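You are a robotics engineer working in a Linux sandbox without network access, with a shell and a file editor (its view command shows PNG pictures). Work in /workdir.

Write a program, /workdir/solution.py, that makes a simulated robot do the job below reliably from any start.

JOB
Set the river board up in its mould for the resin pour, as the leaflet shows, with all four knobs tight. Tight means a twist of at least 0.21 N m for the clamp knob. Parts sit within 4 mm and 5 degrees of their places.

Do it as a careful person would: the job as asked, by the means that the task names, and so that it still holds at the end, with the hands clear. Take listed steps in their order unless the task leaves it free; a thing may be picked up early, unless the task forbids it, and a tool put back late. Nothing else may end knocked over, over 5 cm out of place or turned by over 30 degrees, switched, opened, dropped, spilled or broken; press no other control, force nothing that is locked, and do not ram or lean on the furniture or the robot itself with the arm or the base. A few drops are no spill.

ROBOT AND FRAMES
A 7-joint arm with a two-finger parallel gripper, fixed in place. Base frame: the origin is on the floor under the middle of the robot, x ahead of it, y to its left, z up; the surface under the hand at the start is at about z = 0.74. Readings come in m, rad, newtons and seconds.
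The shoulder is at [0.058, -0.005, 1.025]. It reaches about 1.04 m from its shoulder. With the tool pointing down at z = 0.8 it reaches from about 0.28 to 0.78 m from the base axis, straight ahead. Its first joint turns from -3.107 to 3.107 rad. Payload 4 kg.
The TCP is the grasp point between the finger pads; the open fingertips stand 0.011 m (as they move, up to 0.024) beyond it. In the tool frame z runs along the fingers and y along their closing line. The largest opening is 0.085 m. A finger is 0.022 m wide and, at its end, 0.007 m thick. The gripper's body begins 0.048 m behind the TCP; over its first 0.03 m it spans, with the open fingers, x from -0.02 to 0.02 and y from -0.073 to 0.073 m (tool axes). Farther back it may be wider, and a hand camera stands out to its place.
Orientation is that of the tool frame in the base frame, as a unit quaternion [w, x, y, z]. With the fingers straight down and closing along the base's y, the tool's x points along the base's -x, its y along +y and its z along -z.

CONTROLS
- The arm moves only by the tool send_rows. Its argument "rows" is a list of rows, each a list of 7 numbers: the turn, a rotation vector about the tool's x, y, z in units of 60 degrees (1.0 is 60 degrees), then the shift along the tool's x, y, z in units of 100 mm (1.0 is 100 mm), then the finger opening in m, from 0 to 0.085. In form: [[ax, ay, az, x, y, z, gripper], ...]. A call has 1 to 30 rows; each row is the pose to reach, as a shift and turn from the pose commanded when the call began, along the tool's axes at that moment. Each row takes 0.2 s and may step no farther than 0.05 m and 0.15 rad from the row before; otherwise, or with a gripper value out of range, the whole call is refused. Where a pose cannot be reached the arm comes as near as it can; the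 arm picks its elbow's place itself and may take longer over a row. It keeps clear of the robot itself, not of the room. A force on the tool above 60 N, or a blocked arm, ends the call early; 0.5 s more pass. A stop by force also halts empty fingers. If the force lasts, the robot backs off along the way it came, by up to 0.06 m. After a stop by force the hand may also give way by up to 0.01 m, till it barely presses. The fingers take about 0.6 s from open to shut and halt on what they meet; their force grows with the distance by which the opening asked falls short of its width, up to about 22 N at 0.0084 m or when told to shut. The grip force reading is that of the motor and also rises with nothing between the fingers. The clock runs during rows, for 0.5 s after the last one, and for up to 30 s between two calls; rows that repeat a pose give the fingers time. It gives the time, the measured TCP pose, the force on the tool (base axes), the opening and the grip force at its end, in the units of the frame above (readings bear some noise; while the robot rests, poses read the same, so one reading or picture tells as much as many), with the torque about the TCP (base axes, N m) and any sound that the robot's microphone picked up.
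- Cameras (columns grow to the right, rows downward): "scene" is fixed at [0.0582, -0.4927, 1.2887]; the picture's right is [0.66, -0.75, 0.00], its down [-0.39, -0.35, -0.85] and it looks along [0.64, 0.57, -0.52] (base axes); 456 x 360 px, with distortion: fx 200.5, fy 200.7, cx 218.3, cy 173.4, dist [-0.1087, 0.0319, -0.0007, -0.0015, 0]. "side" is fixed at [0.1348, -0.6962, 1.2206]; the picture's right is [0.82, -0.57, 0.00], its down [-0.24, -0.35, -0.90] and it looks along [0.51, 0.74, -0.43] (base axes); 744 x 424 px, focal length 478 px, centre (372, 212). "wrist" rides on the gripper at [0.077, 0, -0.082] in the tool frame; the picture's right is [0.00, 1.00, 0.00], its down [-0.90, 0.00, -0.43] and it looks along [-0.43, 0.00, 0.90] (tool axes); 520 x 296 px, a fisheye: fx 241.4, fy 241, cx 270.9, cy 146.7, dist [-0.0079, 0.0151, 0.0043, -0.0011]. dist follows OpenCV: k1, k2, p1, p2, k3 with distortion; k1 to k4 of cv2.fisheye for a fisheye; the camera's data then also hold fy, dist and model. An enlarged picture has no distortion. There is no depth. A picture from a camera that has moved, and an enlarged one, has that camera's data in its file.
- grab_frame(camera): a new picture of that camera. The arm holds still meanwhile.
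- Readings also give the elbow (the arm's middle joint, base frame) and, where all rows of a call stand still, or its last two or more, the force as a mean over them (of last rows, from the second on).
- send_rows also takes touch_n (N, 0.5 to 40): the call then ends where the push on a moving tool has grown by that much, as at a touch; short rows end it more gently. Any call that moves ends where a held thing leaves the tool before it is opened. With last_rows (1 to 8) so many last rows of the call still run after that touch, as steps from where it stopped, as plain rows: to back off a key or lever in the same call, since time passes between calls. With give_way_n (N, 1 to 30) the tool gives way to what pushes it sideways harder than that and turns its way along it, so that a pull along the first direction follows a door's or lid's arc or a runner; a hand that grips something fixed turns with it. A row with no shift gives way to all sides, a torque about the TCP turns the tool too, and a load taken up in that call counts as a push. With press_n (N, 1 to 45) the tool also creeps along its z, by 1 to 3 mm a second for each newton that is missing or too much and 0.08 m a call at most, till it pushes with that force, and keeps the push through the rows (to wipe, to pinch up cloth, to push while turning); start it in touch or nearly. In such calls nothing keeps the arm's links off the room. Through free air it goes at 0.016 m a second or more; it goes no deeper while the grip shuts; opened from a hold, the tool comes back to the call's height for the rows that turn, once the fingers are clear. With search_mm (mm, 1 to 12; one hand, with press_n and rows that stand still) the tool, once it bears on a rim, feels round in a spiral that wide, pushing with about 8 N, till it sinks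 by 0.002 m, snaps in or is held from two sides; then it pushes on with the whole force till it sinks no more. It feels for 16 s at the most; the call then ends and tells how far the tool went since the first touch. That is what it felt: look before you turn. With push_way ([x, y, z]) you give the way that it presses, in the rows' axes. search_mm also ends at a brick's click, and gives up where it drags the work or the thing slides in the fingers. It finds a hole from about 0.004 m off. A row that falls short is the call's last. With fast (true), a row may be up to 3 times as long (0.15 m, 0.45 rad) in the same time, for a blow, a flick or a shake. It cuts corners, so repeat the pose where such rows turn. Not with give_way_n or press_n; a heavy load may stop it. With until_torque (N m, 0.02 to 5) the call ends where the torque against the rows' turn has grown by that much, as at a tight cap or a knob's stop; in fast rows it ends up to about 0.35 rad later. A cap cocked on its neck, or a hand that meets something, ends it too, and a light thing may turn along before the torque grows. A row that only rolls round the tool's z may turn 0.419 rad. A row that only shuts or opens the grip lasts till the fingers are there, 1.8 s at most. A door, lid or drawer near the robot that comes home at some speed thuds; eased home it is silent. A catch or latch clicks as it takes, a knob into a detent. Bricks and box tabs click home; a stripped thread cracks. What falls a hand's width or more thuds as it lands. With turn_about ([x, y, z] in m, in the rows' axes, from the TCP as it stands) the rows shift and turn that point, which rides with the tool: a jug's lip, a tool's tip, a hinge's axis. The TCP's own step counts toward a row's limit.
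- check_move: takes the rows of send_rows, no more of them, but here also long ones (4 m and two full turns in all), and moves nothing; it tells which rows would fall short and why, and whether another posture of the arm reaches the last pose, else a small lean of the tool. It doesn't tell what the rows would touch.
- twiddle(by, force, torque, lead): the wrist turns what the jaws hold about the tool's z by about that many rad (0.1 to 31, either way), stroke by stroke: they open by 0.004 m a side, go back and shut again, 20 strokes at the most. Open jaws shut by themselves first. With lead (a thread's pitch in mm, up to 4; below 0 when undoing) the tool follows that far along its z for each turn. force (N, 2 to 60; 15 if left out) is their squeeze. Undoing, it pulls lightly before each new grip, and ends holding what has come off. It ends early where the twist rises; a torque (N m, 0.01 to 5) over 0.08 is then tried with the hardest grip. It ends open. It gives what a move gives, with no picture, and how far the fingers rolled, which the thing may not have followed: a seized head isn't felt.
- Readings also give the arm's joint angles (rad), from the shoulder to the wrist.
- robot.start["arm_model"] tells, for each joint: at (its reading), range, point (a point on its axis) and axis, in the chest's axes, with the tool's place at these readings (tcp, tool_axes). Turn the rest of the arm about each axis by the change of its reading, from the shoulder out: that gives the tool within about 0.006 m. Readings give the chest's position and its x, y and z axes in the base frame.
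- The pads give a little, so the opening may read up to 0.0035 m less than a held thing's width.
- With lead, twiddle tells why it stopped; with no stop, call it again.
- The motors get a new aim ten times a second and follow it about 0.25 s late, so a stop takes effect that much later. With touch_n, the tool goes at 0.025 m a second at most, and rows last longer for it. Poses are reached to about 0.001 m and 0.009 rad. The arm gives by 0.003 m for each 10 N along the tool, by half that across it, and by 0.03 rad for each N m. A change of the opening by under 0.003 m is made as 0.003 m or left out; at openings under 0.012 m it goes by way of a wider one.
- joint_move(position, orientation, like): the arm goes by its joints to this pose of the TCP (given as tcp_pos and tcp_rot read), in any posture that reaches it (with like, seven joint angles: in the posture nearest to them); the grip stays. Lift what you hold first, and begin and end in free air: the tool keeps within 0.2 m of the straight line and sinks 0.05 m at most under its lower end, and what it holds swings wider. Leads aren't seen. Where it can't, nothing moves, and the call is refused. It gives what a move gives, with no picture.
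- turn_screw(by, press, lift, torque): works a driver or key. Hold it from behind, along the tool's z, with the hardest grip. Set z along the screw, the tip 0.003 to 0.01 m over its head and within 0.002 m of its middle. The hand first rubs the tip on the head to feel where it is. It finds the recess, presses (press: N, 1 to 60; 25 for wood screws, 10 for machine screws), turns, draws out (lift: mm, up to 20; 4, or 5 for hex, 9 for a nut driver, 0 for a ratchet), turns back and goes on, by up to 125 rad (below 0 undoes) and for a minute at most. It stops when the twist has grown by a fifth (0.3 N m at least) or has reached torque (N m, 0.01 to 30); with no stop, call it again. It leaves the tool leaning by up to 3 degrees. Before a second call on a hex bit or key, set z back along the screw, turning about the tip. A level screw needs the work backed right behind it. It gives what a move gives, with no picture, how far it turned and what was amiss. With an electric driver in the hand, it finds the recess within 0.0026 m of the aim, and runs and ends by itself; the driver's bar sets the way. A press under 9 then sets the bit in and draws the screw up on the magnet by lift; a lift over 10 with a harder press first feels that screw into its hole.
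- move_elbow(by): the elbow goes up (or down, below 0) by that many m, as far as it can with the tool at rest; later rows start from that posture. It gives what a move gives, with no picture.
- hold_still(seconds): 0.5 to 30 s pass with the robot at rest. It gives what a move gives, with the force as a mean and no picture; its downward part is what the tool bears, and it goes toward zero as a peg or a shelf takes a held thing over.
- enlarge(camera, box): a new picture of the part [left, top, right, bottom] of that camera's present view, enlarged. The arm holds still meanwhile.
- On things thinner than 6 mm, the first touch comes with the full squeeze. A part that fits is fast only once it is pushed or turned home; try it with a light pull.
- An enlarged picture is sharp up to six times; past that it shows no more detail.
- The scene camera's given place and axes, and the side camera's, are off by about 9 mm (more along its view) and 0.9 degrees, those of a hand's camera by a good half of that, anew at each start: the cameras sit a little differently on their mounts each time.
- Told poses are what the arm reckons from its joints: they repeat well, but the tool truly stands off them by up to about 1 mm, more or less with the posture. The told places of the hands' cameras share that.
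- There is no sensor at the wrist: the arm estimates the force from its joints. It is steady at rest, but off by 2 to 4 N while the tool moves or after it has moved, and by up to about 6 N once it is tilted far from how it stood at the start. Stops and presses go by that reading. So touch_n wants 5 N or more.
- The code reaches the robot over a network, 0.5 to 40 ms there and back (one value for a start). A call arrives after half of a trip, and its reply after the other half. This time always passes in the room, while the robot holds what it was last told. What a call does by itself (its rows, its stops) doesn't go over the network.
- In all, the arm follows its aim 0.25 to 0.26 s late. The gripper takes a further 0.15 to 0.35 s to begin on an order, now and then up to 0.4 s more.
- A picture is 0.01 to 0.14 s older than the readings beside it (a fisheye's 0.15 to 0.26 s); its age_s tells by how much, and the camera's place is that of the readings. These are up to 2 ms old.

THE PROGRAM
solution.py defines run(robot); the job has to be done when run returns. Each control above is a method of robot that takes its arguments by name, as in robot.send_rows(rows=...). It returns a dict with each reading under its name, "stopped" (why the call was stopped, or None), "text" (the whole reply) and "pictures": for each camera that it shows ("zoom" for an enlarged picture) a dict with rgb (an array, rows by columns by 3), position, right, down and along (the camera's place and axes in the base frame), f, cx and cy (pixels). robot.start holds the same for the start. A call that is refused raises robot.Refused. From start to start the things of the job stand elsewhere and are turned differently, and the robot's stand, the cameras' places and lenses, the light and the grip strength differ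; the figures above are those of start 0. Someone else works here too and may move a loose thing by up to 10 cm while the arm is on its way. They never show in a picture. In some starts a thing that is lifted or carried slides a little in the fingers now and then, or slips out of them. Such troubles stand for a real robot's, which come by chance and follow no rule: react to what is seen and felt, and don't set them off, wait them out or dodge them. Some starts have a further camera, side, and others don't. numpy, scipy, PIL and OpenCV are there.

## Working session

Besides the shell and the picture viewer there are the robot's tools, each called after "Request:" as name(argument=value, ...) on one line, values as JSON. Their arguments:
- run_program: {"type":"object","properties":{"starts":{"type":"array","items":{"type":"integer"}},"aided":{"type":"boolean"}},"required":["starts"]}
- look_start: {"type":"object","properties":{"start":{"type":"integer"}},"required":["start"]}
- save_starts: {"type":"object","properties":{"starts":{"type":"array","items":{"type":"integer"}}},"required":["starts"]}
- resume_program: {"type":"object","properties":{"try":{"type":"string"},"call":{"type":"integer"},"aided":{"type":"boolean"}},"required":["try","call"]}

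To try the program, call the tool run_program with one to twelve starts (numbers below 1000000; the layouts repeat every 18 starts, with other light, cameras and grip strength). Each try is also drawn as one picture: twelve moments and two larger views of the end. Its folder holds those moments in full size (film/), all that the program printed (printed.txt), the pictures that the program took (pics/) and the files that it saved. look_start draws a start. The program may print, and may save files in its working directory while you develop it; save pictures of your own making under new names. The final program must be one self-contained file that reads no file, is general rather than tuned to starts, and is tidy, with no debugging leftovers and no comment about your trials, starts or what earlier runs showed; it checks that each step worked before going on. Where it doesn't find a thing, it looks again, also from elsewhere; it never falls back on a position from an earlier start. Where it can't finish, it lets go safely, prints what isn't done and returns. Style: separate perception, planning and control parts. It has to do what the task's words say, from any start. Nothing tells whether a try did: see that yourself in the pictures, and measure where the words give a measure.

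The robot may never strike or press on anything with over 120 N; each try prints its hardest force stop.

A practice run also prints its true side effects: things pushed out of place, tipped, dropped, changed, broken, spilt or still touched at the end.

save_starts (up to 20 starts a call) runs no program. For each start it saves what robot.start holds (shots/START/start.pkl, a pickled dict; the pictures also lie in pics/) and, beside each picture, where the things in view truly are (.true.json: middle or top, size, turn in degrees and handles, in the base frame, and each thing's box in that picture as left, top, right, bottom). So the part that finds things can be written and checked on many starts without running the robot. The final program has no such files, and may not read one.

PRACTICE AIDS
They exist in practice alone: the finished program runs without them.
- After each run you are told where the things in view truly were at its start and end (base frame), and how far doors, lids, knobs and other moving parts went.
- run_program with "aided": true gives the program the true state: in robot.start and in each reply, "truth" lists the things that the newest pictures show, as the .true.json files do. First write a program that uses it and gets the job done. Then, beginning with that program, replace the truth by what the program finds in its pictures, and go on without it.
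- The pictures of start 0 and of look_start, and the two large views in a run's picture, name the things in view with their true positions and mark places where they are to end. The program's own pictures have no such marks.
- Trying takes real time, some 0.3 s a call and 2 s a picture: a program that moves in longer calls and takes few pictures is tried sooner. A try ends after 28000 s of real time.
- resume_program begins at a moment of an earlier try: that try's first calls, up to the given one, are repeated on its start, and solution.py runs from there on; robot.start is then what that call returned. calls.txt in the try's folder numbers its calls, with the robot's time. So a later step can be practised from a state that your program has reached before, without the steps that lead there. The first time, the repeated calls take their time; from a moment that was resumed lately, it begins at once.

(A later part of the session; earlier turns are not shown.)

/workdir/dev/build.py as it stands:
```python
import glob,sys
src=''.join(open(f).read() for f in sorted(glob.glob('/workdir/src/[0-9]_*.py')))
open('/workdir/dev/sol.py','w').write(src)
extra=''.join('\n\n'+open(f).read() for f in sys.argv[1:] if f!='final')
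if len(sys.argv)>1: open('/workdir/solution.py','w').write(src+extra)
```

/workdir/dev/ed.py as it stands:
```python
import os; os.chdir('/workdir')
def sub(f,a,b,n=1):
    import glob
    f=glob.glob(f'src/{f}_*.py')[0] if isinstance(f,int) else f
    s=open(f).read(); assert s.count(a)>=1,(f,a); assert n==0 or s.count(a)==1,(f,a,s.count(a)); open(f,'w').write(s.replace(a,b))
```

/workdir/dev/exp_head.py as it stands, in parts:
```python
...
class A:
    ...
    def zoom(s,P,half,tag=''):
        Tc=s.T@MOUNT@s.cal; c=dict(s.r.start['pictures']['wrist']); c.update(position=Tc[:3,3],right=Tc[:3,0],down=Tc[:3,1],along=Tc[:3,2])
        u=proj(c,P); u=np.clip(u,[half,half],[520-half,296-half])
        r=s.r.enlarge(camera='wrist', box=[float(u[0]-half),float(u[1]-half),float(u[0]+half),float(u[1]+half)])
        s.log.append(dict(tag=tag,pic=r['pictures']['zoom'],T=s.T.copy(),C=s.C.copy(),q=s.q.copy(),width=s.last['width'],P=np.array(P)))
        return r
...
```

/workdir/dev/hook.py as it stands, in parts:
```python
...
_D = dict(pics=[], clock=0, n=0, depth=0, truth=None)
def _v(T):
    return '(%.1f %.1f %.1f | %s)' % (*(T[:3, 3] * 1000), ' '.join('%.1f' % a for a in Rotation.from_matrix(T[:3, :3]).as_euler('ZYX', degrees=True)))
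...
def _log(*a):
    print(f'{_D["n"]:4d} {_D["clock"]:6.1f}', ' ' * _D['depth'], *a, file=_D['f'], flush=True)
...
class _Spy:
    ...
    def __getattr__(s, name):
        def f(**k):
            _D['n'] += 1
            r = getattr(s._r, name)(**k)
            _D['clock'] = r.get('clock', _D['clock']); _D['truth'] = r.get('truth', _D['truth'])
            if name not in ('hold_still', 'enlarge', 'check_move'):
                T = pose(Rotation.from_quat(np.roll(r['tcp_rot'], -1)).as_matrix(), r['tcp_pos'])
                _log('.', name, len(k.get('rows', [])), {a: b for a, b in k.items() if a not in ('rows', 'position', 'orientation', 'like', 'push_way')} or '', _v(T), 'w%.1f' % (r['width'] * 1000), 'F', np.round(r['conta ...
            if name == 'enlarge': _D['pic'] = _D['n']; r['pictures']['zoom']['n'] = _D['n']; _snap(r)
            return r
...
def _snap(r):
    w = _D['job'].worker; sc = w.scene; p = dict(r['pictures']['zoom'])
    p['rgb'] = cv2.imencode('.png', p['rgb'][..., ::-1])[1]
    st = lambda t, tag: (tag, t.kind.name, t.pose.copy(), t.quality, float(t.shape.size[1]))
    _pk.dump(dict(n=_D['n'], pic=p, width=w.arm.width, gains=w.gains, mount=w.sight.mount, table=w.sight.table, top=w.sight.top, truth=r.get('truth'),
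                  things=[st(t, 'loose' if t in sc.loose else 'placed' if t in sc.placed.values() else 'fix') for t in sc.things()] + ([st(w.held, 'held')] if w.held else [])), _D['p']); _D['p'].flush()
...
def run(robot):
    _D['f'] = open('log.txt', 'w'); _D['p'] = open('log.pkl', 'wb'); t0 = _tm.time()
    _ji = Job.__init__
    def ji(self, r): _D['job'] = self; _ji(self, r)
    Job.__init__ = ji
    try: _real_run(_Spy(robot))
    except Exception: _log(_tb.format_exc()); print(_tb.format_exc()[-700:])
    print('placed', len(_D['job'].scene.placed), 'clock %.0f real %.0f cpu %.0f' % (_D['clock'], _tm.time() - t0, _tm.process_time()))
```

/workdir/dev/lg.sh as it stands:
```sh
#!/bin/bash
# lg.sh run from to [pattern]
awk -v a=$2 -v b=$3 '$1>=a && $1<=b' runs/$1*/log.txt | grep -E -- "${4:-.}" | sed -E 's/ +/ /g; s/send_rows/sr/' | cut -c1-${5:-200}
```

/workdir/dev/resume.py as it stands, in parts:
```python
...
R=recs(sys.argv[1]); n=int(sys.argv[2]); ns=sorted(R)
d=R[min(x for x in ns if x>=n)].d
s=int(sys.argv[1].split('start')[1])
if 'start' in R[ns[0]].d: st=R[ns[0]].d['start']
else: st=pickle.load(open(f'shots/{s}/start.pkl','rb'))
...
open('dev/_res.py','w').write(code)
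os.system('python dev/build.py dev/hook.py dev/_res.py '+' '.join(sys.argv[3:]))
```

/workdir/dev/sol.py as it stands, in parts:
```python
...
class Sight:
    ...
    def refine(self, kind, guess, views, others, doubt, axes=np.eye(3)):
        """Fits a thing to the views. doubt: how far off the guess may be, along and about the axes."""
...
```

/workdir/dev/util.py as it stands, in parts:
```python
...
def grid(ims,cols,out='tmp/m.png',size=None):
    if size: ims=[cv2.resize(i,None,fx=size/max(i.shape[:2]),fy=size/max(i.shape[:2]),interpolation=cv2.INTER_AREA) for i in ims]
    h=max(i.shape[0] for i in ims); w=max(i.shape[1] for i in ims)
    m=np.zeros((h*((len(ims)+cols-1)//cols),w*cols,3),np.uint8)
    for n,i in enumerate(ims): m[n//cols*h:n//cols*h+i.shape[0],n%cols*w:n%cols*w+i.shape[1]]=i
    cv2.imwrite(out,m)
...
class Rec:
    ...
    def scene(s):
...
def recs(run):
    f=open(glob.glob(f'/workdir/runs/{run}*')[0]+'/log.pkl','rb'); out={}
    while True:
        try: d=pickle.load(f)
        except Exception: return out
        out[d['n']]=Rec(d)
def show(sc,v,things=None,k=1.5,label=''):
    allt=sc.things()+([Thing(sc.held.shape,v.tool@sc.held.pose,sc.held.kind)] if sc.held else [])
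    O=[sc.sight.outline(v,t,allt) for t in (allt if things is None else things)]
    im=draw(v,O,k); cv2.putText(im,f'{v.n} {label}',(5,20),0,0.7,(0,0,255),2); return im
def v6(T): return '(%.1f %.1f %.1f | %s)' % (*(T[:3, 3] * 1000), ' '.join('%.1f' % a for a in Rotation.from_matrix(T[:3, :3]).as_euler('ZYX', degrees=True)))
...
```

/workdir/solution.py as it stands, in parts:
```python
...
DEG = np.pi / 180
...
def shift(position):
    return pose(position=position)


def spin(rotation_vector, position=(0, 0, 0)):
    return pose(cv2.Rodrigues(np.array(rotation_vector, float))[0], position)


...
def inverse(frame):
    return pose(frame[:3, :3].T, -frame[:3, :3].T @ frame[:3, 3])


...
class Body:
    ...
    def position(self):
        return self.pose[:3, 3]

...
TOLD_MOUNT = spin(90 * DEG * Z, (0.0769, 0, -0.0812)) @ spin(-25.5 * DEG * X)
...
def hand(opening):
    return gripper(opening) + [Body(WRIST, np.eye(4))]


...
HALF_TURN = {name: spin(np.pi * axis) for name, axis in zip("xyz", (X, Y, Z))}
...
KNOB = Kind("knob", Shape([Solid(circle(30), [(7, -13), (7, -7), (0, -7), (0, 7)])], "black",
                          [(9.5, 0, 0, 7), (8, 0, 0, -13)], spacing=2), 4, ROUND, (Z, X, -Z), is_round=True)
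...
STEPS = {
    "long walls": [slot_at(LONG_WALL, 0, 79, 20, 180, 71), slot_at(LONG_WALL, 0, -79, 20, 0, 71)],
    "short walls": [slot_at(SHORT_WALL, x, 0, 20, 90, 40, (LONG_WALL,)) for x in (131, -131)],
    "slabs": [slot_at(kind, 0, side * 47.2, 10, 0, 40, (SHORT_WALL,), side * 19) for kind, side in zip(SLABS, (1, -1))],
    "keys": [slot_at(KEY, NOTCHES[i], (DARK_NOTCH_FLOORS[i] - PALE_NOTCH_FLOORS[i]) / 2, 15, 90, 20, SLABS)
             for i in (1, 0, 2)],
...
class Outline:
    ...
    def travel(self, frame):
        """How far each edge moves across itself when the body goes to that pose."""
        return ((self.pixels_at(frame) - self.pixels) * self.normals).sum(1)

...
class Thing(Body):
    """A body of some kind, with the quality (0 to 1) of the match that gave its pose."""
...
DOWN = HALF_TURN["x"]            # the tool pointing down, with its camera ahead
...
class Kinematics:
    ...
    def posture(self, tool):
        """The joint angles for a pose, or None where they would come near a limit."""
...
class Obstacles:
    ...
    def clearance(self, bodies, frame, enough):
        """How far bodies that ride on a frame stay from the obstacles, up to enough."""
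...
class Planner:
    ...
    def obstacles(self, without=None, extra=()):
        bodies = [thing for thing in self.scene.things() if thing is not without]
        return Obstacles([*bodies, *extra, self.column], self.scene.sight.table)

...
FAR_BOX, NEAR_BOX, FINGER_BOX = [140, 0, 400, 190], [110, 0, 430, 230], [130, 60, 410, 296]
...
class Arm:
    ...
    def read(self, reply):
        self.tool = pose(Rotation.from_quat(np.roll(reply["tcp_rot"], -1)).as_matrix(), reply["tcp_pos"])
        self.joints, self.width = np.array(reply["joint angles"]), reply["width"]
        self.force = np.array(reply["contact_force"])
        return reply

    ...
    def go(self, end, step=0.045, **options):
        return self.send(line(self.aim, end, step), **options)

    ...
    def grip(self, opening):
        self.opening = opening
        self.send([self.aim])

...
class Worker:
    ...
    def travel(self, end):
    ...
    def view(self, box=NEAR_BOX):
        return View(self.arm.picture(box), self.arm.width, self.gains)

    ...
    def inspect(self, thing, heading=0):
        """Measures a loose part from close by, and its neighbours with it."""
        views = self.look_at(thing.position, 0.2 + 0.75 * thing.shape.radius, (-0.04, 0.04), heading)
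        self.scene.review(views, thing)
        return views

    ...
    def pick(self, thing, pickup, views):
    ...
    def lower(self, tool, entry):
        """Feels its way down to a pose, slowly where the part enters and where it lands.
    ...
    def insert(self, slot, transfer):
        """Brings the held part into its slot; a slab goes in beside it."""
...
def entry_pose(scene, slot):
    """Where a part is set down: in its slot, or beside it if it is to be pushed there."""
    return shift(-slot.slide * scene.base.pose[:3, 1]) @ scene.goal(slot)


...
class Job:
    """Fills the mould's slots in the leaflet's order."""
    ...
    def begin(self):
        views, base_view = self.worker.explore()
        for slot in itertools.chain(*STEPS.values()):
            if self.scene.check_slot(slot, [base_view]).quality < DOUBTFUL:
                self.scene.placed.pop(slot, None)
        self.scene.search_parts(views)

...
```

```bash
cd /workdir && cat > dev/exp_knob.py <<'EOF'
def _do(self):
    self.begin()
    w, sc, arm = self.worker, self.scene, self.arm
    sc.base.pose = spin(-91 * DEG * Z, (0.6512, 0.0838, 0.76))
    for name, slots in STEPS.items():
        if name != 'knobs':
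            for s in slots: sc.placed[s] = Thing(s.kind.shape, sc.base.pose @ s.pose, s.kind, 0.8)
    knob = min((t for t in sc.loose if t.kind is KNOB), key=lambda t: t.position[0])
    arm.grip(0.085)
    # low views
    for lean, dist, bearing in ((40, 0.17, 0), (55, 0.17, 0), (0, 0.16, 0)):
        turn = spin(-37 * DEG * Z) @ DOWN @ spin(lean * DEG * Y) @ HALF_TURN['z']
        cam = (turn @ TOLD_MOUNT)[:3, 2]
        tool = shift(knob.position - dist * (turn @ spin(-10 * DEG * Y))[:3, 2]) @ turn @ shift(-TOLD_MOUNT[:3, 3])
        _log('try', _v(tool), self.planner.arm.posture(tool), self.planner.obstacles().clearance(hand(0.085), tool, 0.05))
        if self.planner.arm.posture(tool) is not None and self.planner.obstacles().clearance(hand(0.085), tool, 0.05) > 0.01:
            w.travel(tool); w.view(NEAR_BOX); w.view([200, 10, 340, 130])
    for slot, tq in zip(STEPS['knobs'][:2], (0.3, 0.25)):
        knob = min((t for t in sc.loose if t.kind is KNOB), key=lambda t: t.position[0])
        views = w.inspect(knob)
        goals = [entry_pose(sc, slot) @ turn for turn in KNOB.same]
        transfer = self.planner.transfer(knob, goals, 0, 0.08)
        w.pick(knob, transfer.pickup, views)
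        w.view(FINGER_BOX)
        arm.robot.enlarge(camera='side', box=[330, 250, 560, 420])
        tool = transfer.goal @ inverse(w.held.pose)
        w.travel(shift(0.03 * Z) @ tool)
        w.view()
        w.lower(tool, 0.015)
        w.view()
        for i in range(3):
            r = arm.read(arm.robot.twiddle(by=31 if i else 6.3, force=15, torque=tq, lead=1.25))
            arm.aim = arm.tool; arm.opening = arm.width
            w.view()
            if r['stopped']: break
        w.held = None
        arm.go(shift(0.05 * Z) @ arm.aim)
        w.view()
Job.do = _do
EOF
python - <<'EOF'
import sys; sys.path.insert(0,'dev')
from ed import *
sub('dev/hook.py',"if name == 'enlarge': _D['pic']","if name == 'enlarge' and k['camera'] == 'wrist': _D['pic']")
sub('dev/hook.py',"_pk.dump(dict(n=_D['n'], pic=p,","_pk.dump(dict(start=_D.pop('start', None), n=_D['n'], pic=p,")
sub('dev/hook.py',"    _ji = Job.__init__","    _D['start'] = {k: robot.start[k] for k in ('arm_model', 'chest axes', 'chest position')}\n    _ji = Job.__init__")
sub('dev/resume.py',"if 'start' in R[ns[0]].d:","if R[ns[0]].d.get('start'):")
EOF
python dev/resume.py 012_start0 440 dev/exp_knob.py && python -c "import ast;ast.parse(open('solution.py').read())"
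```

```text
(no output)
```

Request:
resume_program(try="012_start0", call=440, aided=true)

```text
start 0: the program ran to its end; ended at 869 s after 46 calls; force stops 0; side effects: none; picture: runs/013_start0/film.png
truly, at the start (base frame, m): mould base middle [0.651, 0.084, 0.785], turned -91.0 degrees; long mould wall middle [0.61, 0.515, 0.768], turned -1.0 degrees; short mould wall middle [0.68, -0.238, 0.768], turned -90.0 degrees; hold-down bar middle [0.66, -0.128, 0.756], turned -90.0 degrees; long mould wall middle [0.609, 0.466, 0.768], turned -1.0 degrees; short mould wall middle [0.68, -0.293, 0.768], turned -90.0 degrees; hold-down bar middle [0.66, -0.183, 0.756], turned -90.0 degrees; dark wood slab middle [0.607, 0.404, 0.758], turned -1.0 degrees; pale wood slab middle [0.605, 0.31, 0.758], turned -1.0 degrees; bow-tie key middle [0.489, -0.128, 0.763], turned -90.0 degrees; bow-tie key middle [0.489, -0.183, 0.763], turned -90.0 degrees; bow-tie key middle [0.489, -0.238, 0.763], turned -90.0 degrees; pressure pad middle [0.745, -0.328, 0.758], turned 8.0 degrees; pressure pad middle [0.685, -0.352, 0.758], turned -90.0 degrees; pressure pad middle [0.63, -0.352, 0.758], turned -90.0 degrees; pressure pad middle [0.575, -0.352, 0.758], turned -90.0 degrees
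truly, at the end (base frame, m): mould base middle [0.651, 0.084, 0.785], turned -91.0 degrees; long mould wall middle [0.572, 0.085, 0.78], turned -91.0 degrees; short mould wall middle [0.649, -0.047, 0.78], turned -91.0 degrees; hold-down bar middle [0.65, -0.011, 0.808], turned -91.0 degrees; long mould wall middle [0.731, 0.082, 0.78], turned 89.0 degrees; short mould wall middle [0.653, 0.215, 0.78], turned -91.0 degrees; hold-down bar middle [0.653, 0.179, 0.808], turned -91.0 degrees; dark wood slab middle [0.608, 0.084, 0.77], turned -91.0 degrees; pale wood slab middle [0.694, 0.083, 0.77], turned -91.0 degrees; bow-tie key middle [0.655, 0.083, 0.775], turned -90.0 degrees; bow-tie key middle [0.65, 0.131, 0.775], turned -90.0 degrees; bow-tie key middle [0.657, 0.035, 0.775], turned -90.0 degrees; pressure pad middle [0.603, -0.011, 0.79], turned 38.0 degrees; pressure pad middle [0.607, 0.178, 0.79], turned -58.0 degrees; pressure pad middle [0.701, -0.012, 0.79], turned -60.0 degrees; pressure pad middle [0.703, 0.177, 0.79], turned -63.0 degrees
Traceback (most recent call last):
  File "solution.py", line 1781, in run
    try: _real_run(_Spy(robot))
         ~~~~~~~~~^^^^^^^^^^^^^
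  File "solution.py", line 1708, in run
    Job(robot).do()
    ~~~~~~~~~~~~~^^
  File "solution.py", line 1830, in _do
    w.pick(knob, transfer.pickup, views)
                 ^^^^^^^^^^^^^^^
AttributeError: 'NoneType' object has no attribute 'pickup'

placed 15 clock 869 real 379 cpu 6
```

```bash
cd /workdir && dev/lg.sh 013_start0 0 600 . 420 | grep -v '\. sr [0-9]* (' | head -50; cd dev && python - <<'EOF'
import os; os.chdir('/workdir')
import sys; sys.path.insert(0,'dev')
from util import *
R=recs('013_start0'); print(sorted(R))
ns=sorted(R)
grid([show(R[n].scene(),R[n].view(),[],k=1) for n in ns],4,size=480)
EOF
```

```text
 441 663.2 try (444.0 -340.0 856.7 | 143.0 40.0 -180.0) None 0.05
 441 663.2 try (424.6 -325.3 848.5 | 143.0 55.0 -180.0) None 0.05
 441 663.2 try (498.5 -381.0 836.6 | 143.0 0.0 180.0) None 0.05
 441 663.2 > inspect [knob(459.3 -351.5 760.2 | 30.5 -0.0 -0.1)q0.67] 
 447 669.5 review [v444 v447] knob(460.0 -351.2 760.4 | 22.4 0.0 -0.0)q0.66 gone [] 1.4s
 447 669.5 < transfer knob(460.0 -351.2 760.4 | 22.4 0.0 -0.0)q0.66 -> transfer[pickup[(-0.0 0.0 18.5 | 180.0 0.0 180.0) w30.0 b12 o52.0 c0.79] goal(728.5 -12.6 829.0 | 164.0 0.0 0.0) o39.9 c0.79] 
 447 669.5 > pick [knob(460.0 -351.2 760.4 | 22.4 0.0 -0.0)q0.66 pickup[(-0.0 0.0 18.5 | 180.0 0.0 180.0) w30.0 b12 o52.0 c0.79] [v444 v447]] 
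 453 681.0 . sr 5 {'touch_n': 8} (462.8 -352.2 779.6 | -157.3 0.1 -179.8) w51.8 F [-0.7 0.7 2.2] q [ 0.8 1.5 1. -1.5] 
 462 694.1 > lower [(728.5 -12.6 847.5 | -16.0 0.0 180.0) 0.0150] 
 465 697.9 . sr 9 {'touch_n': 10} (729.2 -12.6 861.0 | -16.0 -0.1 179.9) w29.5 F [-0.1 1.7 -0.2] q [ 0.3 0.8 1.4 -0.1] stopped in row 7: TOUCH 
 465 697.9 < lower -> 0.0135 
 468 731.0 . twiddle 0 {'by': 6.3, 'force': 15, 'torque': 0.3, 'lead': 1.25} (727.5 -11.6 860.9 | -17.0 -0.0 179.9) w44.6 F [ 0. -0.1 -0.2] q [ 0.2 0.8 1.3 -0.2] clock: 731.0 | tcp_pos: [0.7275, -0.0116, 0.8609] | tcp_rot: [0.001, 0.989, -0.148, 0.0] | contact_force: [0.0, -0.1, -0.2] | mean force: [-0.14, 0.02, -0.23] | torque: [0.03, 0.18, -0.01] | width: 0.0446 | finger_force: 0.1 | joint angles: [0.038, 1.031, 0.
 471 795.2 . twiddle 0 {'by': 31, 'force': 15, 'torque': 0.3, 'lead': 1.25} (728.0 -11.0 857.7 | -177.4 -0.0 -179.5) w44.6 F [-1.6 0.7 1.5] q [ 0.6 0.8 1.4 -2.9] clock: 795.2 | tcp_pos: [0.728, -0.011, 0.8577] | tcp_rot: [0.0, -0.023, 1.0, -0.004] | contact_force: [-1.6, 0.7, 1.5] | mean force: [-1.53, 0.32, 1.25] | torque: [-0.2, -0.12, 0.18] | width: 0.0446 | finger_force: 0.0 | joint angles: [0.175, 1.068, 0.59, 0
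 474 856.1 . twiddle 0 {'by': 31, 'force': 15, 'torque': 0.3, 'lead': 1.25} (728.2 -11.2 854.5 | -167.1 -0.6 -179.5) w44.3 F [-1.8 0.6 1.8] q [ 0.5 0.8 1.4 -2.7] clock: 856.1 | tcp_pos: [0.7282, -0.0112, 0.8545] | tcp_rot: [-0.005, -0.112, 0.994, -0.005] | contact_force: [-1.8, 0.6, 1.8] | mean force: [-1.96, 0.65, 2.02] | torque: [0.04, -0.08, 0.19] | width: 0.0443 | finger_force: 0.0 | joint angles: [0.157, 1.073, 
 479 859.4 > inspect [knob(520.1 -351.2 760.3 | 23.7 -0.0 -0.0)q0.65] 
 486 868.9 review [v483 v486] knob(519.9 -351.0 760.4 | 22.4 0.0 -0.0)q0.67 gone [] 1.7s
 486 868.9 < transfer knob(519.9 -351.0 760.4 | 22.4 0.0 -0.0)q0.67 -> None 
 486 868.9 Traceback (most recent call last):
[444, 447, 451, 457, 462, 467, 470, 473, 476, 479, 483, 486]
```

View /workdir/tmp/m.png

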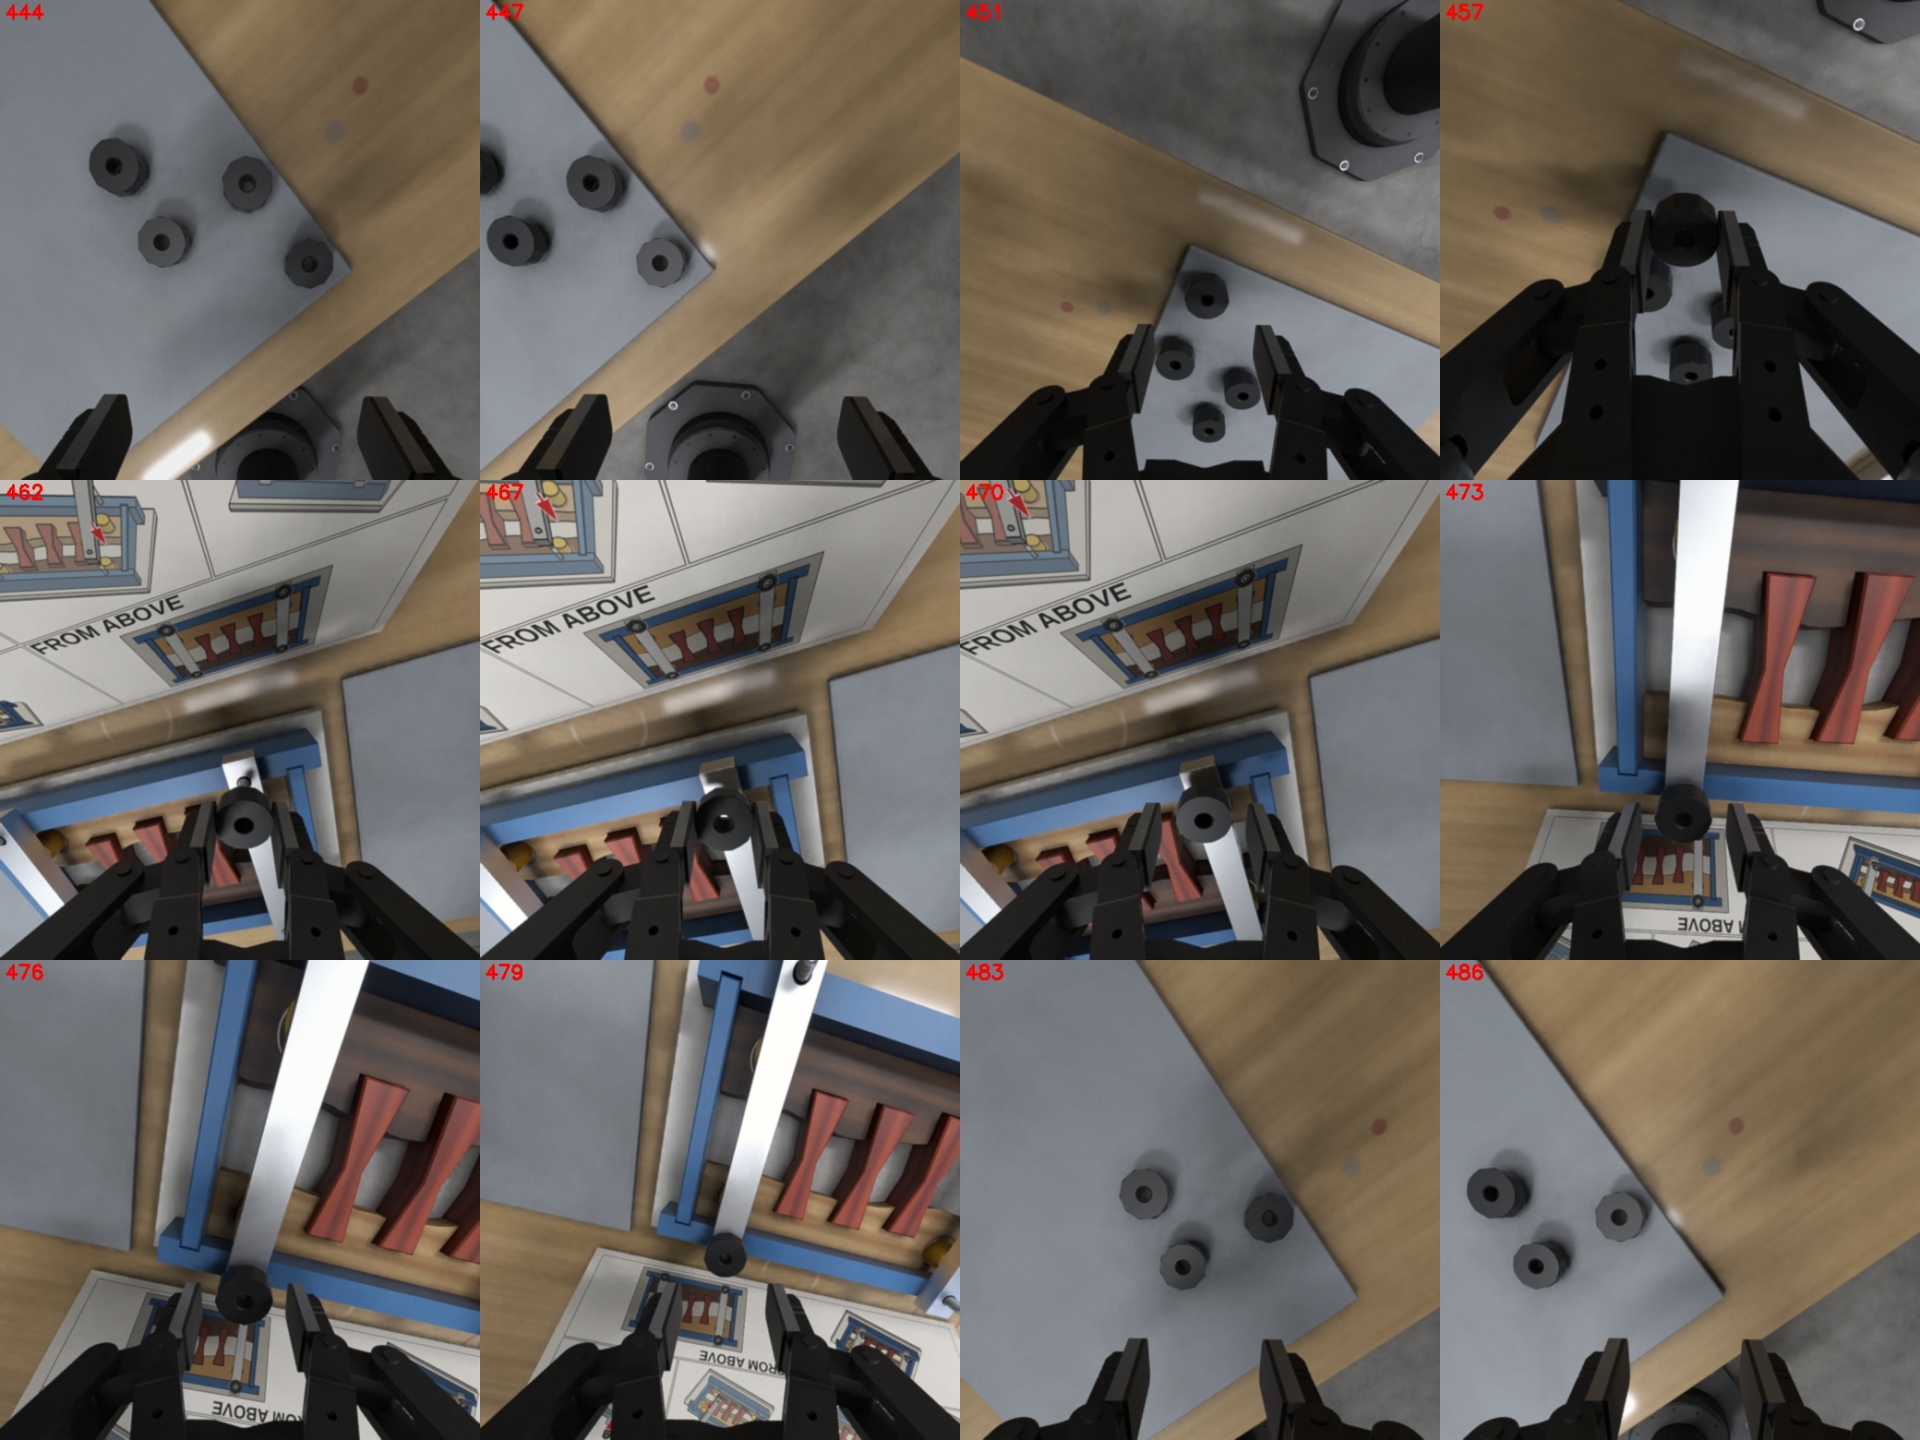

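```bash
cd /workdir && grep twiddle runs/013_start0/log.txt | sed -E 's/.*joint angles/JA/' | cut -c1-900; dev/lg.sh 013_start0 447 480 'sr' 130; ls runs/013_start0/pics | tail -40 | tr '\n' ' '; python - <<'EOF'
import sys; sys.path.insert(0,'dev')
from util import *
import glob
R=recs('013_start0')
def crop(n,c,r=60):
    im=R[n].view().image[...,::-1]
    im=255*(im.clip(0,255)/255)**0.6
    return cv2.resize(im[c[1]-r:c[1]+r,c[0]-r:c[0]+r].astype(np.uint8),None,fx=400/2/r,fy=400/2/r,interpolation=cv2.INTER_CUBIC)
side=[cv2.imread(f) for f in sorted(glob.glob('runs/013_start0/pics/*zoom.png')) if '458' in f or '018' in f]
grid([crop(447,(120,200)),crop(486,(190,275),50),crop(462,(262,365)),crop(457,(265,250)),crop(479,(265,315),45)]+[cv2.resize(s,None,fx=400/s.shape[1],fy=400/s.shape[1]) for s in side[:1]],3)
EOF
```

```text
JA: [0.038, 1.031, 0.171, 0.77, -0.148, 1.349, -0.215] | elbow: [0.4209, 0.008, 1.24] | chest position: [0.0, -0.0, 1.0247] | chest axes: [[1.0, 0.0, 0.0], [0.0, 1.0, 0.0], [0.0, 0.0, 1.0]] | fingers rolled: 6.301 | strokes: 4
JA: [0.175, 1.068, 0.59, 0.782, -0.51, 1.396, -2.862] | elbow: [0.426, 0.058, 1.2241] | chest position: [0.0, -0.0, 1.0247] | chest axes: [[1.0, 0.0, 0.0], [0.0, 1.0, 0.0], [0.0, 0.0, 1.0]] | fingers rolled: 15.359 | strokes: 6
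JA: [0.157, 1.073, 0.538, 0.766, -0.463, 1.398, -2.707] | elbow: [0.428, 0.0519, 1.2229] | chest position: [0.0, -0.0, 1.0247] | chest axes: [[1.0, 0.0, 0.0], [0.0, 1.0, 0.0], [0.0, 0.0, 1.0]] | fingers rolled: 12.392 | strokes: 5
484_zoom.json 484_zoom.png 488_zoom.json 488_zoom.png 491_zoom.json 491_zoom.png 496_zoom.json 496_zoom.png 502_zoom.json 502_zoom.png 503_zoom.json 503_zoom.png 507_zoom.json 507_zoom.png 512_zoom.json 512_zoom.png 516_zoom.json 516_zoom.png 520_zoom.json 520_zoom.png 524_zoom.json 524_zoom.png 527_zoom.json 527_zoom.png 531_zoom.json 531_zoom.png 534_zoom.json 534_zoom.png 
```

View /workdir/tmp/m.png

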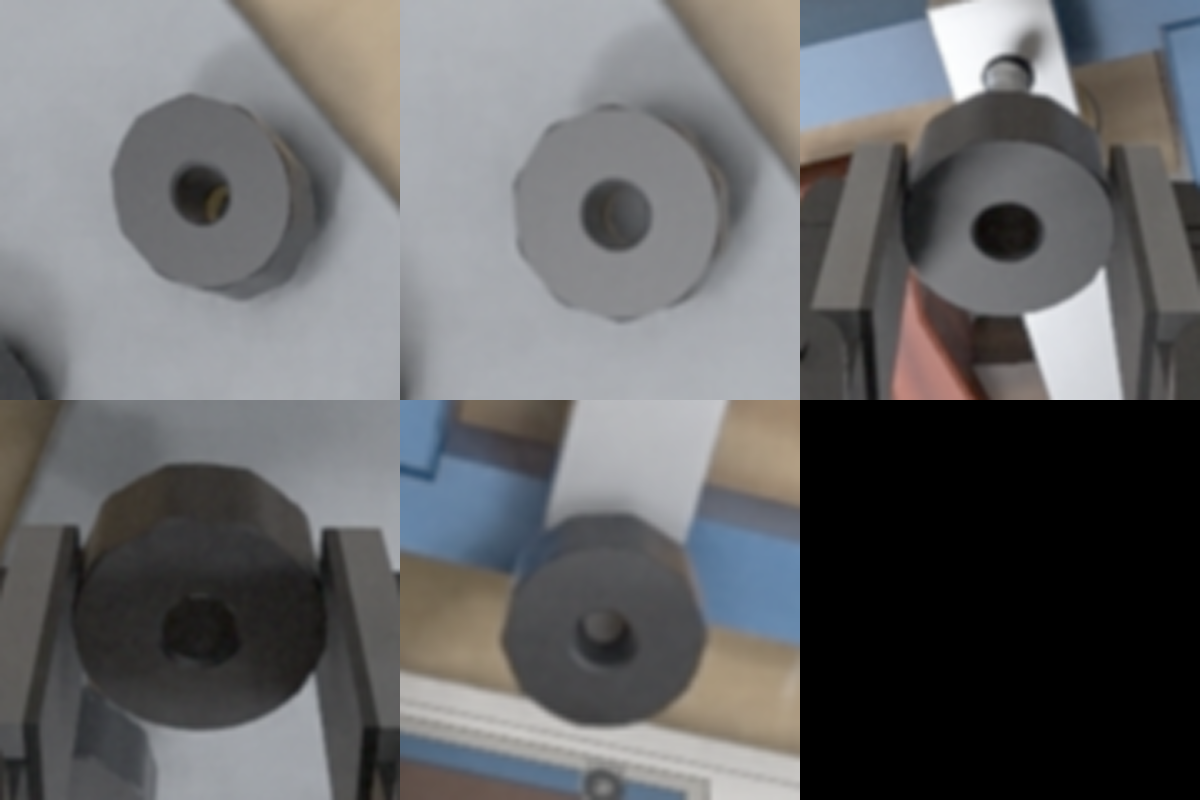

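```bash
cd /workdir && grep -n twiddle runs/013_start0/calls.txt; tail -2 runs/013_start0/calls.txt; python - <<'EOF'
import sys; sys.path.insert(0,'dev')
from util import *
R=recs('013_start0')
for n in (462,467,470,473,476,479):
    sc=R[n].scene(); v=R[n].view()
    g=shift((0.7285,-0.0126,v.tool[2,3]-0.0185-(0.05 if n==479 else 0)))
    f=sc.sight.refine(KNOB,g,[v],[],(0.002,0.002,0.003,0.01,0.01,0.01))
    print(n,v6(v.tool),v6(f.pose),round(f.quality,2))
EOF
cat > dev/exp_knob2.py <<'EOF'
def _do(self):
    self.begin()
    w, sc, arm = self.worker, self.scene, self.arm
    w.held = None
    for i in range(7):
        r = arm.read(arm.robot.twiddle(by=31, force=15, torque=0.3, lead=1.25))
        arm.aim = arm.tool; arm.opening = arm.width
        w.view(FINGER_BOX)
        if r['stopped']: break
    r = arm.read(arm.robot.twiddle(by=1, force=15, torque=0.3, lead=1.25))
    r = arm.read(arm.robot.twiddle(by=1, force=15, torque=0.3))
    arm.aim = arm.tool; arm.opening = arm.width
    w.view(FINGER_BOX)
    arm.grip(0)
    for i in range(2):
        r = arm.read(arm.robot.send_rows(rows=[[0, 0, 0.03 * (k + 1), 0, 0, 0, 0] for k in range(15)], until_torque=0.15 + 0.1 * i))
        _log(r['text'].replace('\n', ' | '))
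        r = arm.read(arm.robot.hold_still(seconds=1)); _log(r['torque'])
    arm.aim = arm.tool
    arm.grip(0.05)
    r = arm.read(arm.robot.hold_still(seconds=1)); _log(r['torque'])
    arm.go(shift(0.05 * Z) @ arm.aim)
    w.view()
Job.do = _do
EOF
python dev/resume.py 013_start0 476 dev/exp_knob2.py
```

```text
468:468 731.0 s twiddle
471:471 795.2 s twiddle
474:474 856.1 s twiddle
485 868.9 s hold_still
486 868.9 s enlarge
462 (729.5 -12.3 878.6 | -16.0 -0.2 179.9) (728.9 -12.1 856.9 | 0.0 0.0 -0.1) 0.75
467 (728.6 -12.7 861.6 | -16.0 -0.2 179.9) (727.7 -12.6 840.4 | -0.0 0.8 0.1) 0.55
470 (727.6 -11.7 860.4 | -17.0 -0.1 179.9) (725.6 -11.1 832.5 | 0.0 -0.1 0.1) 0.69
473 (728.5 -11.6 857.8 | -177.4 0.0 -179.5) (731.1 -11.8 828.5 | -0.1 -0.2 -0.3) 0.66
476 (728.3 -11.9 854.6 | -167.2 -0.6 -179.4) (730.7 -11.2 826.6 | -0.0 0.0 -0.4) 0.68
479 (728.2 -12.1 904.7 | -167.2 -0.6 -179.4) (730.3 -11.1 825.2 | -0.0 -0.2 -0.2) 0.7
```

Request:
resume_program(try="013_start0", call=476)

```text
start 0: the program ran to its end; ended at 947 s after 17 calls; force stops 0; side effects: none; picture: runs/014_start0/film.png
truly, at the start (base frame, m): mould base middle [0.651, 0.084, 0.785], turned -91.0 degrees; long mould wall middle [0.61, 0.515, 0.768], turned -1.0 degrees; short mould wall middle [0.68, -0.238, 0.768], turned -90.0 degrees; hold-down bar middle [0.66, -0.128, 0.756], turned -90.0 degrees; long mould wall middle [0.609, 0.466, 0.768], turned -1.0 degrees; short mould wall middle [0.68, -0.293, 0.768], turned -90.0 degrees; hold-down bar middle [0.66, -0.183, 0.756], turned -90.0 degrees; dark wood slab middle [0.607, 0.404, 0.758], turned -1.0 degrees; pale wood slab middle [0.605, 0.31, 0.758], turned -1.0 degrees; bow-tie key middle [0.489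, -0.128, 0.763], turned -90.0 degrees; bow-tie key middle [0.489, -0.183, 0.763], turned -90.0 degrees; bow-tie key middle [0.489, -0.238, 0.763], turned -90.0 degrees; pressure pad middle [0.745, -0.328, 0.758], turned 8.0 degrees; pressure pad middle [0.685, -0.352, 0.758], turned -90.0 degrees; pressure pad middle [0.63, -0.352, 0.758], turned -90.0 degrees; pressure pad middle [0.575, -0.352, 0.758], turned -90.0 degrees
truly, at the end (base frame, m): mould base middle [0.651, 0.084, 0.785], turned -91.0 degrees; long mould wall middle [0.572, 0.085, 0.78], turned -91.0 degrees; short mould wall middle [0.649, -0.047, 0.78], turned -91.0 degrees; hold-down bar middle [0.65, -0.011, 0.808], turned -91.0 degrees; long mould wall middle [0.731, 0.082, 0.78], turned 89.0 degrees; short mould wall middle [0.653, 0.215, 0.78], turned -91.0 degrees; hold-down bar middle [0.653, 0.179, 0.808], turned -91.0 degrees; dark wood slab middle [0.608, 0.084, 0.77], turned -91.0 degrees; pale wood slab middle [0.694, 0.083, 0.77], turned -91.0 degrees; bow-tie key middle [0.655, 0.083, 0.775], turned -90.0 degrees; bow-tie key middle [0.65, 0.131, 0.775], turned -90.0 degrees; bow-tie key middle [0.657, 0.035, 0.775], turned -90.0 degrees; pressure pad middle [0.603, -0.011, 0.79], turned 38.0 degrees; pressure pad middle [0.607, 0.178, 0.79], turned -58.0 degrees; pressure pad middle [0.701, -0.012, 0.79], turned -60.0 degrees; pressure pad middle [0.703, 0.177, 0.79], turned -63.0 degrees
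placed 15 clock 947 real 195 cpu 1
```

```bash
cd /workdir && sed -E 's/clock: .*contact_force/CF/; s/\| joint angles.*chest axes: [^|]*//; s/ +/ /g' runs/014_start0/log.txt | cut -c1-600;  python - <<'EOF'
import sys; sys.path.insert(0,'dev')
from util import *
R=recs('014_start0')
for n in R:
    sc=R[n].scene(); v=R[n].view()
    g=shift((0.7285,-0.0126,0.826))
    f=sc.sight.refine(KNOB,g,[v],[],(0.002,0.002,0.003,0.01,0.01,0.01))
    print(n,v6(v.tool),v6(f.pose),round(f.quality,2))
EOF
```

```text
 477 907.8 . twiddle 0 {'by': 31, 'force': 15, 'torque': 0.3, 'lead': 1.25} (727.8 -11.3 852.9 | 30.9 0.3 179.4) w44.3 F [-0.4 0.7 1.8] q [-0.1 0.8 1.3 0.5] the twist at the wrist rose to the torque asked for CF: [-0.4, 0.7, 1.8] | mean force: [-0.36, 0.76, 1.76] | torque: [-0.11, 0.04, 0.05] | width: 0.0443 | finger_force: 0.0 | fingers rolled: 6.946 | strokes: 5 | stopped: the twist at the wrist rose to the torque asked for
 480 922.4 . twiddle 0 {'by': 1, 'force': 15, 'torque': 0.3, 'lead': 1.25} (727.5 -11.4 852.8 | -2.7 0.1 179.7) w44.6 F [-2.7 0.8 1.9] q [ 0. 0.8 1.3 -0. ] the twist at the wrist rose to the torque asked for CF: [-2.7, 0.8, 1.9] | mean force: [-2.63, 0.81, 1.88] | torque: [-0.18, -0.33, 0.05] | width: 0.0446 | finger_force: 0.0 | fingers rolled: 0.506 | strokes: 2 | stopped: the twist at the wrist rose to the torque asked for
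 481 934.3 . twiddle 0 {'by': 1, 'force': 15, 'torque': 0.3} (727.1 -11.2 852.8 | -2.6 0.2 179.5) w44.6 F [-1. 1.9 0.6] q [ 0. 0.8 1.3 -0. ] the twist at the wrist rose to the torque asked for CF: [-1.0, 1.9, 0.6] | mean force: [-1.03, 1.9, 0.52] | torque: [-0.36, -0.2, -0.03] | width: 0.0446 | finger_force: 0.1 | fingers rolled: 0.0 | strokes: 2 | stopped: the twist at the wrist rose to the torque asked for
 484 936.9 . send_rows 1 (727.1 -11.2 852.9 | -2.6 0.2 179.5) w29.5 F [-1.6 1.7 1.2] q [ 0. 0.8 1.3 -0. ] 
 485 937.7 . send_rows 15 {'until_torque': 0.15} (727.1 -11.2 852.9 | -2.8 0.2 179.4) w29.5 F [-0.1 1.1 0.7] q [ 0. 0.8 1.3 -0. ] stopped in row 2: the torque grew by the amount asked; the commanded pose is now the measured one 
 485 937.7 CF: [-0.1, 1.1, 0.7] | torque: [-0.19, 0.05, 0.02] | width: 0.0295 | finger_force: 21.0 | stopped in row 2: the torque grew by the amount asked; the commanded pose is now the measured one
 486 939.3 [-0.23, -0.01, 0.2]
 487 940.1 . send_rows 15 {'until_torque': 0.25} (727.1 -11.2 852.9 | -2.9 0.2 179.4) w29.5 F [0.3 1.9 0.4] q [ 0. 0.8 1.3 -0. ] stopped in row 2: the torque grew by the amount asked; the commanded pose is now the measured one 
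 487 940.1 CF: [0.3, 1.9, 0.4] | torque: [-0.12, 0.11, 0.04] | width: 0.0295 | finger_force: 21.7 | stopped in row 2: the torque grew by the amount asked; the commanded pose is now the measured one
 488 941.7 [-0.06, 0.13, 0.08]
 489 943.2 . send_rows 1 (727.1 -11.2 852.9 | -2.6 0.2 179.4) w50.8 F [-0.2 1.7 0.3] q [ 0. 0.8 1.3 -0. ] 
 490 944.8 [-0.18, 0.14, 0.13]
 491 945.7 . send_rows 2 (726.7 -11.2 903.3 | -2.6 0.1 179.5) w50.4 F [0.6 0.8 1. ] q [ 0. 0.7 1.5 -0. ] 
479 (728.3 -11.6 852.9 | 30.9 0.3 179.4) (726.3 -13.1 825.9 | -0.0 -0.3 0.1) 0.73
483 (727.5 -11.7 852.9 | -2.6 0.1 179.4) (726.3 -11.9 826.7 | -0.0 -0.5 -0.3) 0.72
493 (727.3 -11.8 902.9 | -2.6 0.1 179.4) (726.2 -12.1 825.1 | -0.0 -0.4 -0.3) 0.8
```

```bash
cd /workdir && cat > dev/exp_knob2.py <<'EOF'
def _do(self):
    self.begin()
    w, sc, arm = self.worker, self.scene, self.arm
    w.held = None
    for by, force, tq in ((31, 22, 0.3), (1, 22, 0.3), (1, 22, 0.3), (1, 22, 0.4), (1, 22, 0.4), (1, 22, 0.5), (-1, 22, 0.15), (-1, 22, 0.22), (-1, 22, 0.3), (-1, 22, 0.4), (6, 22, 0.35), (1, 22, 0.35)):
        r = arm.read(arm.robot.twiddle(by=by, force=force, torque=tq, lead=1.25 * np.sign(by)))
    arm.aim = arm.tool; arm.opening = arm.width
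    w.view(FINGER_BOX)
    arm.go(shift(0.05 * Z) @ arm.aim)
    arm.grip(0)
    tool = shift((0.53, 0.085, 0.775)) @ DOWN
    w.travel(shift(0.1 * Z) @ tool); arm.go(tool, 0.02)
    arm.go(shift(0.036 * X) @ tool, 0.002, touch_n=25)
    arm.read(arm.robot.hold_still(seconds=1)); _log(arm.force)
    arm.go(tool); arm.go(shift(0.1 * Z) @ tool)
Job.do = _do
EOF
python dev/resume.py 013_start0 476 dev/exp_knob2.py
```

```text
(no output)
```

Request:
resume_program(try="013_start0", call=476)

```text
start 0: the program ran to its end; ended at 1063 s after 22 calls; force stops 0; side effects: none; picture: runs/015_start0/film.png
truly, at the start (base frame, m): mould base middle [0.651, 0.084, 0.785], turned -91.0 degrees; long mould wall middle [0.61, 0.515, 0.768], turned -1.0 degrees; short mould wall middle [0.68, -0.238, 0.768], turned -90.0 degrees; hold-down bar middle [0.66, -0.128, 0.756], turned -90.0 degrees; long mould wall middle [0.609, 0.466, 0.768], turned -1.0 degrees; short mould wall middle [0.68, -0.293, 0.768], turned -90.0 degrees; hold-down bar middle [0.66, -0.183, 0.756], turned -90.0 degrees; dark wood slab middle [0.607, 0.404, 0.758], turned -1.0 degrees; pale wood slab middle [0.605, 0.31, 0.758], turned -1.0 degrees; bow-tie key middle [0.489, -0.128, 0.763], turned -90.0 degrees; bow-tie key middle [0.489, -0.183, 0.763], turned -90.0 degrees; bow-tie key middle [0.489, -0.238, 0.763], turned -90.0 degrees; pressure pad middle [0.745, -0.328, 0.758], turned 8.0 degrees; pressure pad middle [0.685, -0.352, 0.758], turned -90.0 degrees; pressure pad middle [0.63, -0.352, 0.758], turned -90.0 degrees; pressure pad middle [0.575, -0.352, 0.758], turned -90.0 degrees
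truly, at the end (base frame, m): mould base middle [0.651, 0.084, 0.785], turned -91.0 degrees; long mould wall middle [0.572, 0.085, 0.78], turned -91.0 degrees; short mould wall middle [0.649, -0.047, 0.78], turned -91.0 degrees; hold-down bar middle [0.65, -0.011, 0.808], turned -91.0 degrees; long mould wall middle [0.731, 0.082, 0.78], turned 89.0 degrees; short mould wall middle [0.653, 0.215, 0.78], turned -91.0 degrees; hold-down bar middle [0.653, 0.179, 0.808], turned -91.0 degrees; dark wood slab middle [0.608, 0.084, 0.77], turned -91.0 degrees; pale wood slab middle [0.694, 0.083, 0.77], turned -91.0 degrees; bow-tie key middle [0.655, 0.083, 0.775], turned -90.0 degrees; bow-tie key middle [0.65, 0.131, 0.775], turned -90.0 degrees; bow-tie key middle [0.657, 0.035, 0.775], turned -90.0 degrees; pressure pad middle [0.603, -0.011, 0.79], turned 38.0 degrees; pressure pad middle [0.607, 0.178, 0.79], turned -58.0 degrees; pressure pad middle [0.701, -0.012, 0.79], turned -60.0 degrees; pressure pad middle [0.704, 0.177, 0.79], turned -63.0 degrees
placed 15 clock 1064 real 443 cpu 1
```

```bash
cd /workdir && sed -E 's/clock: .*contact_force/CF/; s/\| joint angles.*chest axes: [^|]*//; s/ +/ /g; s/ q \[.*torque: / T/; s/\| width[^|]*\|[^|]*//' runs/015_start0/log.txt | cut -c1-300
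```

```text
 477 907.8 . twiddle 0 {'by': 31, 'force': 22, 'torque': 0.3, 'lead': np.float64(1.25)} (727.9 -11.3 852.9 | 30.9 0.3 179.4) w44.3 F [-0.4 0.7 1.8] T[-0.11, 0.04, 0.05] | fingers rolled: 6.946 | strokes: 5 | stopped: the twist at the wrist rose to the torque asked for
 478 919.2 . twiddle 0 {'by': 1, 'force': 22, 'torque': 0.3, 'lead': np.float64(1.25)} (728.1 -11.2 853.0 | 29.4 0.4 179.4) w44.3 F [-0.4 0.7 0. ] T[0.1, 0.06, 0.17] | fingers rolled: 0.017 | strokes: 2 | stopped: the twist at the wrist rose to the torque asked for
 479 932.8 . twiddle 0 {'by': 1, 'force': 22, 'torque': 0.3, 'lead': np.float64(1.25)} (727.9 -11.3 852.9 | -3.2 0.1 179.4) w44.6 F [0.1 1.6 1.3] T[-0.07, 0.09, 0.03] | fingers rolled: 0.506 | strokes: 2 | stopped: the twist at the wrist rose to the torque asked for
 480 940.6 . twiddle 0 {'by': 1, 'force': 22, 'torque': 0.4, 'lead': np.float64(1.25)} (727.6 -10.9 852.8 | -60.3 -0.6 179.7) w44.3 F [0.6 1. 0.6] T[-0.04, 0.35, 0.09] | fingers rolled: 0.995 | strokes: 1
 481 948.2 . twiddle 0 {'by': 1, 'force': 22, 'torque': 0.4, 'lead': np.float64(1.25)} (727.5 -11.1 852.2 | -117.5 -0.5 -179.6) w44.3 F [-0.3 0.2 1.7] T[0.04, 0.08, 0.1] | fingers rolled: 0.995 | strokes: 1
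 482 969.3 . twiddle 0 {'by': 1, 'force': 22, 'torque': 0.5, 'lead': np.float64(1.25)} (728.3 -10.2 852.3 | -114.0 -0.7 -179.6) w43.6 F [-0.5 1.1 0.9] T[-0.15, 0.0, 0.15] | fingers rolled: 0.995 | strokes: 3
 483 981.2 . twiddle 0 {'by': -1, 'force': 22, 'torque': 0.15, 'lead': np.float64(-1.25)} (728.3 -10.1 852.4 | -114.7 -0.5 -179.5) w44.6 F [0.6 0.5 0.4] T[0.06, 0.1, 0.1] | fingers rolled: 0.0 | strokes: 2 | stopped: the twist at the wrist rose to the torque asked for
 484 992.6 . twiddle 0 {'by': -1, 'force': 22, 'torque': 0.22, 'lead': np.float64(-1.25)} (728.2 -10.3 852.6 | -112.0 -0.6 -179.6) w44.6 F [0.1 2.3 1. ] T[-0.23, 0.1, -0.09] | fingers rolled: -0.017 | strokes: 2 | stopped: the twist at the wrist rose to the torque asked for
 485 1000.1 . twiddle 0 {'by': -1, 'force': 22, 'torque': 0.3, 'lead': np.float64(-1.25)} (727.2 -10.7 852.7 | -54.8 -0.6 179.9) w44.3 F [0.3 0.6 1. ] T[0.01, 0.07, -0.08] | fingers rolled: -0.995 | strokes: 1
 486 1006.5 . twiddle 0 {'by': -1, 'force': 22, 'torque': 0.4, 'lead': np.float64(-1.25)} (727.3 -11.1 853.1 | 2.8 -0.3 179.5) w44.3 F [-0.5 1.3 1.7] T[-0.06, 0.03, 0.04] | fingers rolled: -0.995 | strokes: 1
 487 1024.6 . twiddle 0 {'by': 6, 'force': 22, 'torque': 0.35, 'lead': np.float64(1.25)} (727.9 -11.4 852.6 | -116.5 -0.5 -179.6) w44.3 F [-0.6 1.3 0.5] T[-0.05, 0.02, 0.07] | fingers rolled: 1.658 | strokes: 3 | stopped: the twist at the wrist rose to the torque asked for
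 488 1046.8 . twiddle 0 {'by': 1, 'force': 22, 'torque': 0.35, 'lead': np.float64(1.25)} (727.7 -11.8 852.8 | -119.4 -0.6 -179.7) w44.3 F [-0.4 1.3 -0.1] T[-0.11, 0.13, -0.21] | fingers rolled: 0.995 | strokes: 3
 491 1049.0 . send_rows 2 (727.4 -11.9 902.1 | -119.4 -0.6 -179.6) w44.3 F [ 0.1 0.8 -0.6] q [ 0.4 0.7 1.5 -1.9] 
 492 1050.8 . send_rows 1 (727.1 -11.2 902.5 | -119.4 -0.6 -179.6) w0.0 F [0.3 0.2 0.8] q [ 0.4 0.7 1.5 -1.9] 
 493 1055.0 . send_rows 18 (530.3 84.9 875.0 | 0.1 -0.2 180.0) w0.0 F [0.1 0.6 0.8] q [-0.1 1.7 0.9 -0.2] 
 494 1056.5 . send_rows 5 (529.6 85.1 774.2 | 0.0 0.0 180.0) w0.0 F [-1.6 2.3 1.7] q [-0.1 1.7 0.7 -0.3] 
 495 1059.9 . send_rows 18 {'touch_n': 25} (539.8 85.3 775.5 | -0.0 1.8 179.8) w0.0 F [-2. 0.4 0.9] q [-0.1 1.7 0.7 -0.2] stopped in row 14: TOUCH 
 496 1061.4 [-1.9 0.5 0.6]
 497 1062.2 . send_rows 1 (530.4 84.8 774.6 | -0.0 -0.1 -179.9) w0.0 F [-0.8 0. 0.3] q [-0.1 1.7 0.7 -0.3] 
 498 1063.5 . send_rows 3 (530.2 84.6 875.1 | -0.0 -0.1 -179.9) w0.0 F [-0.4 0.9 -0.6] q [-0.1 1.7 0.9 -0.2] 
```

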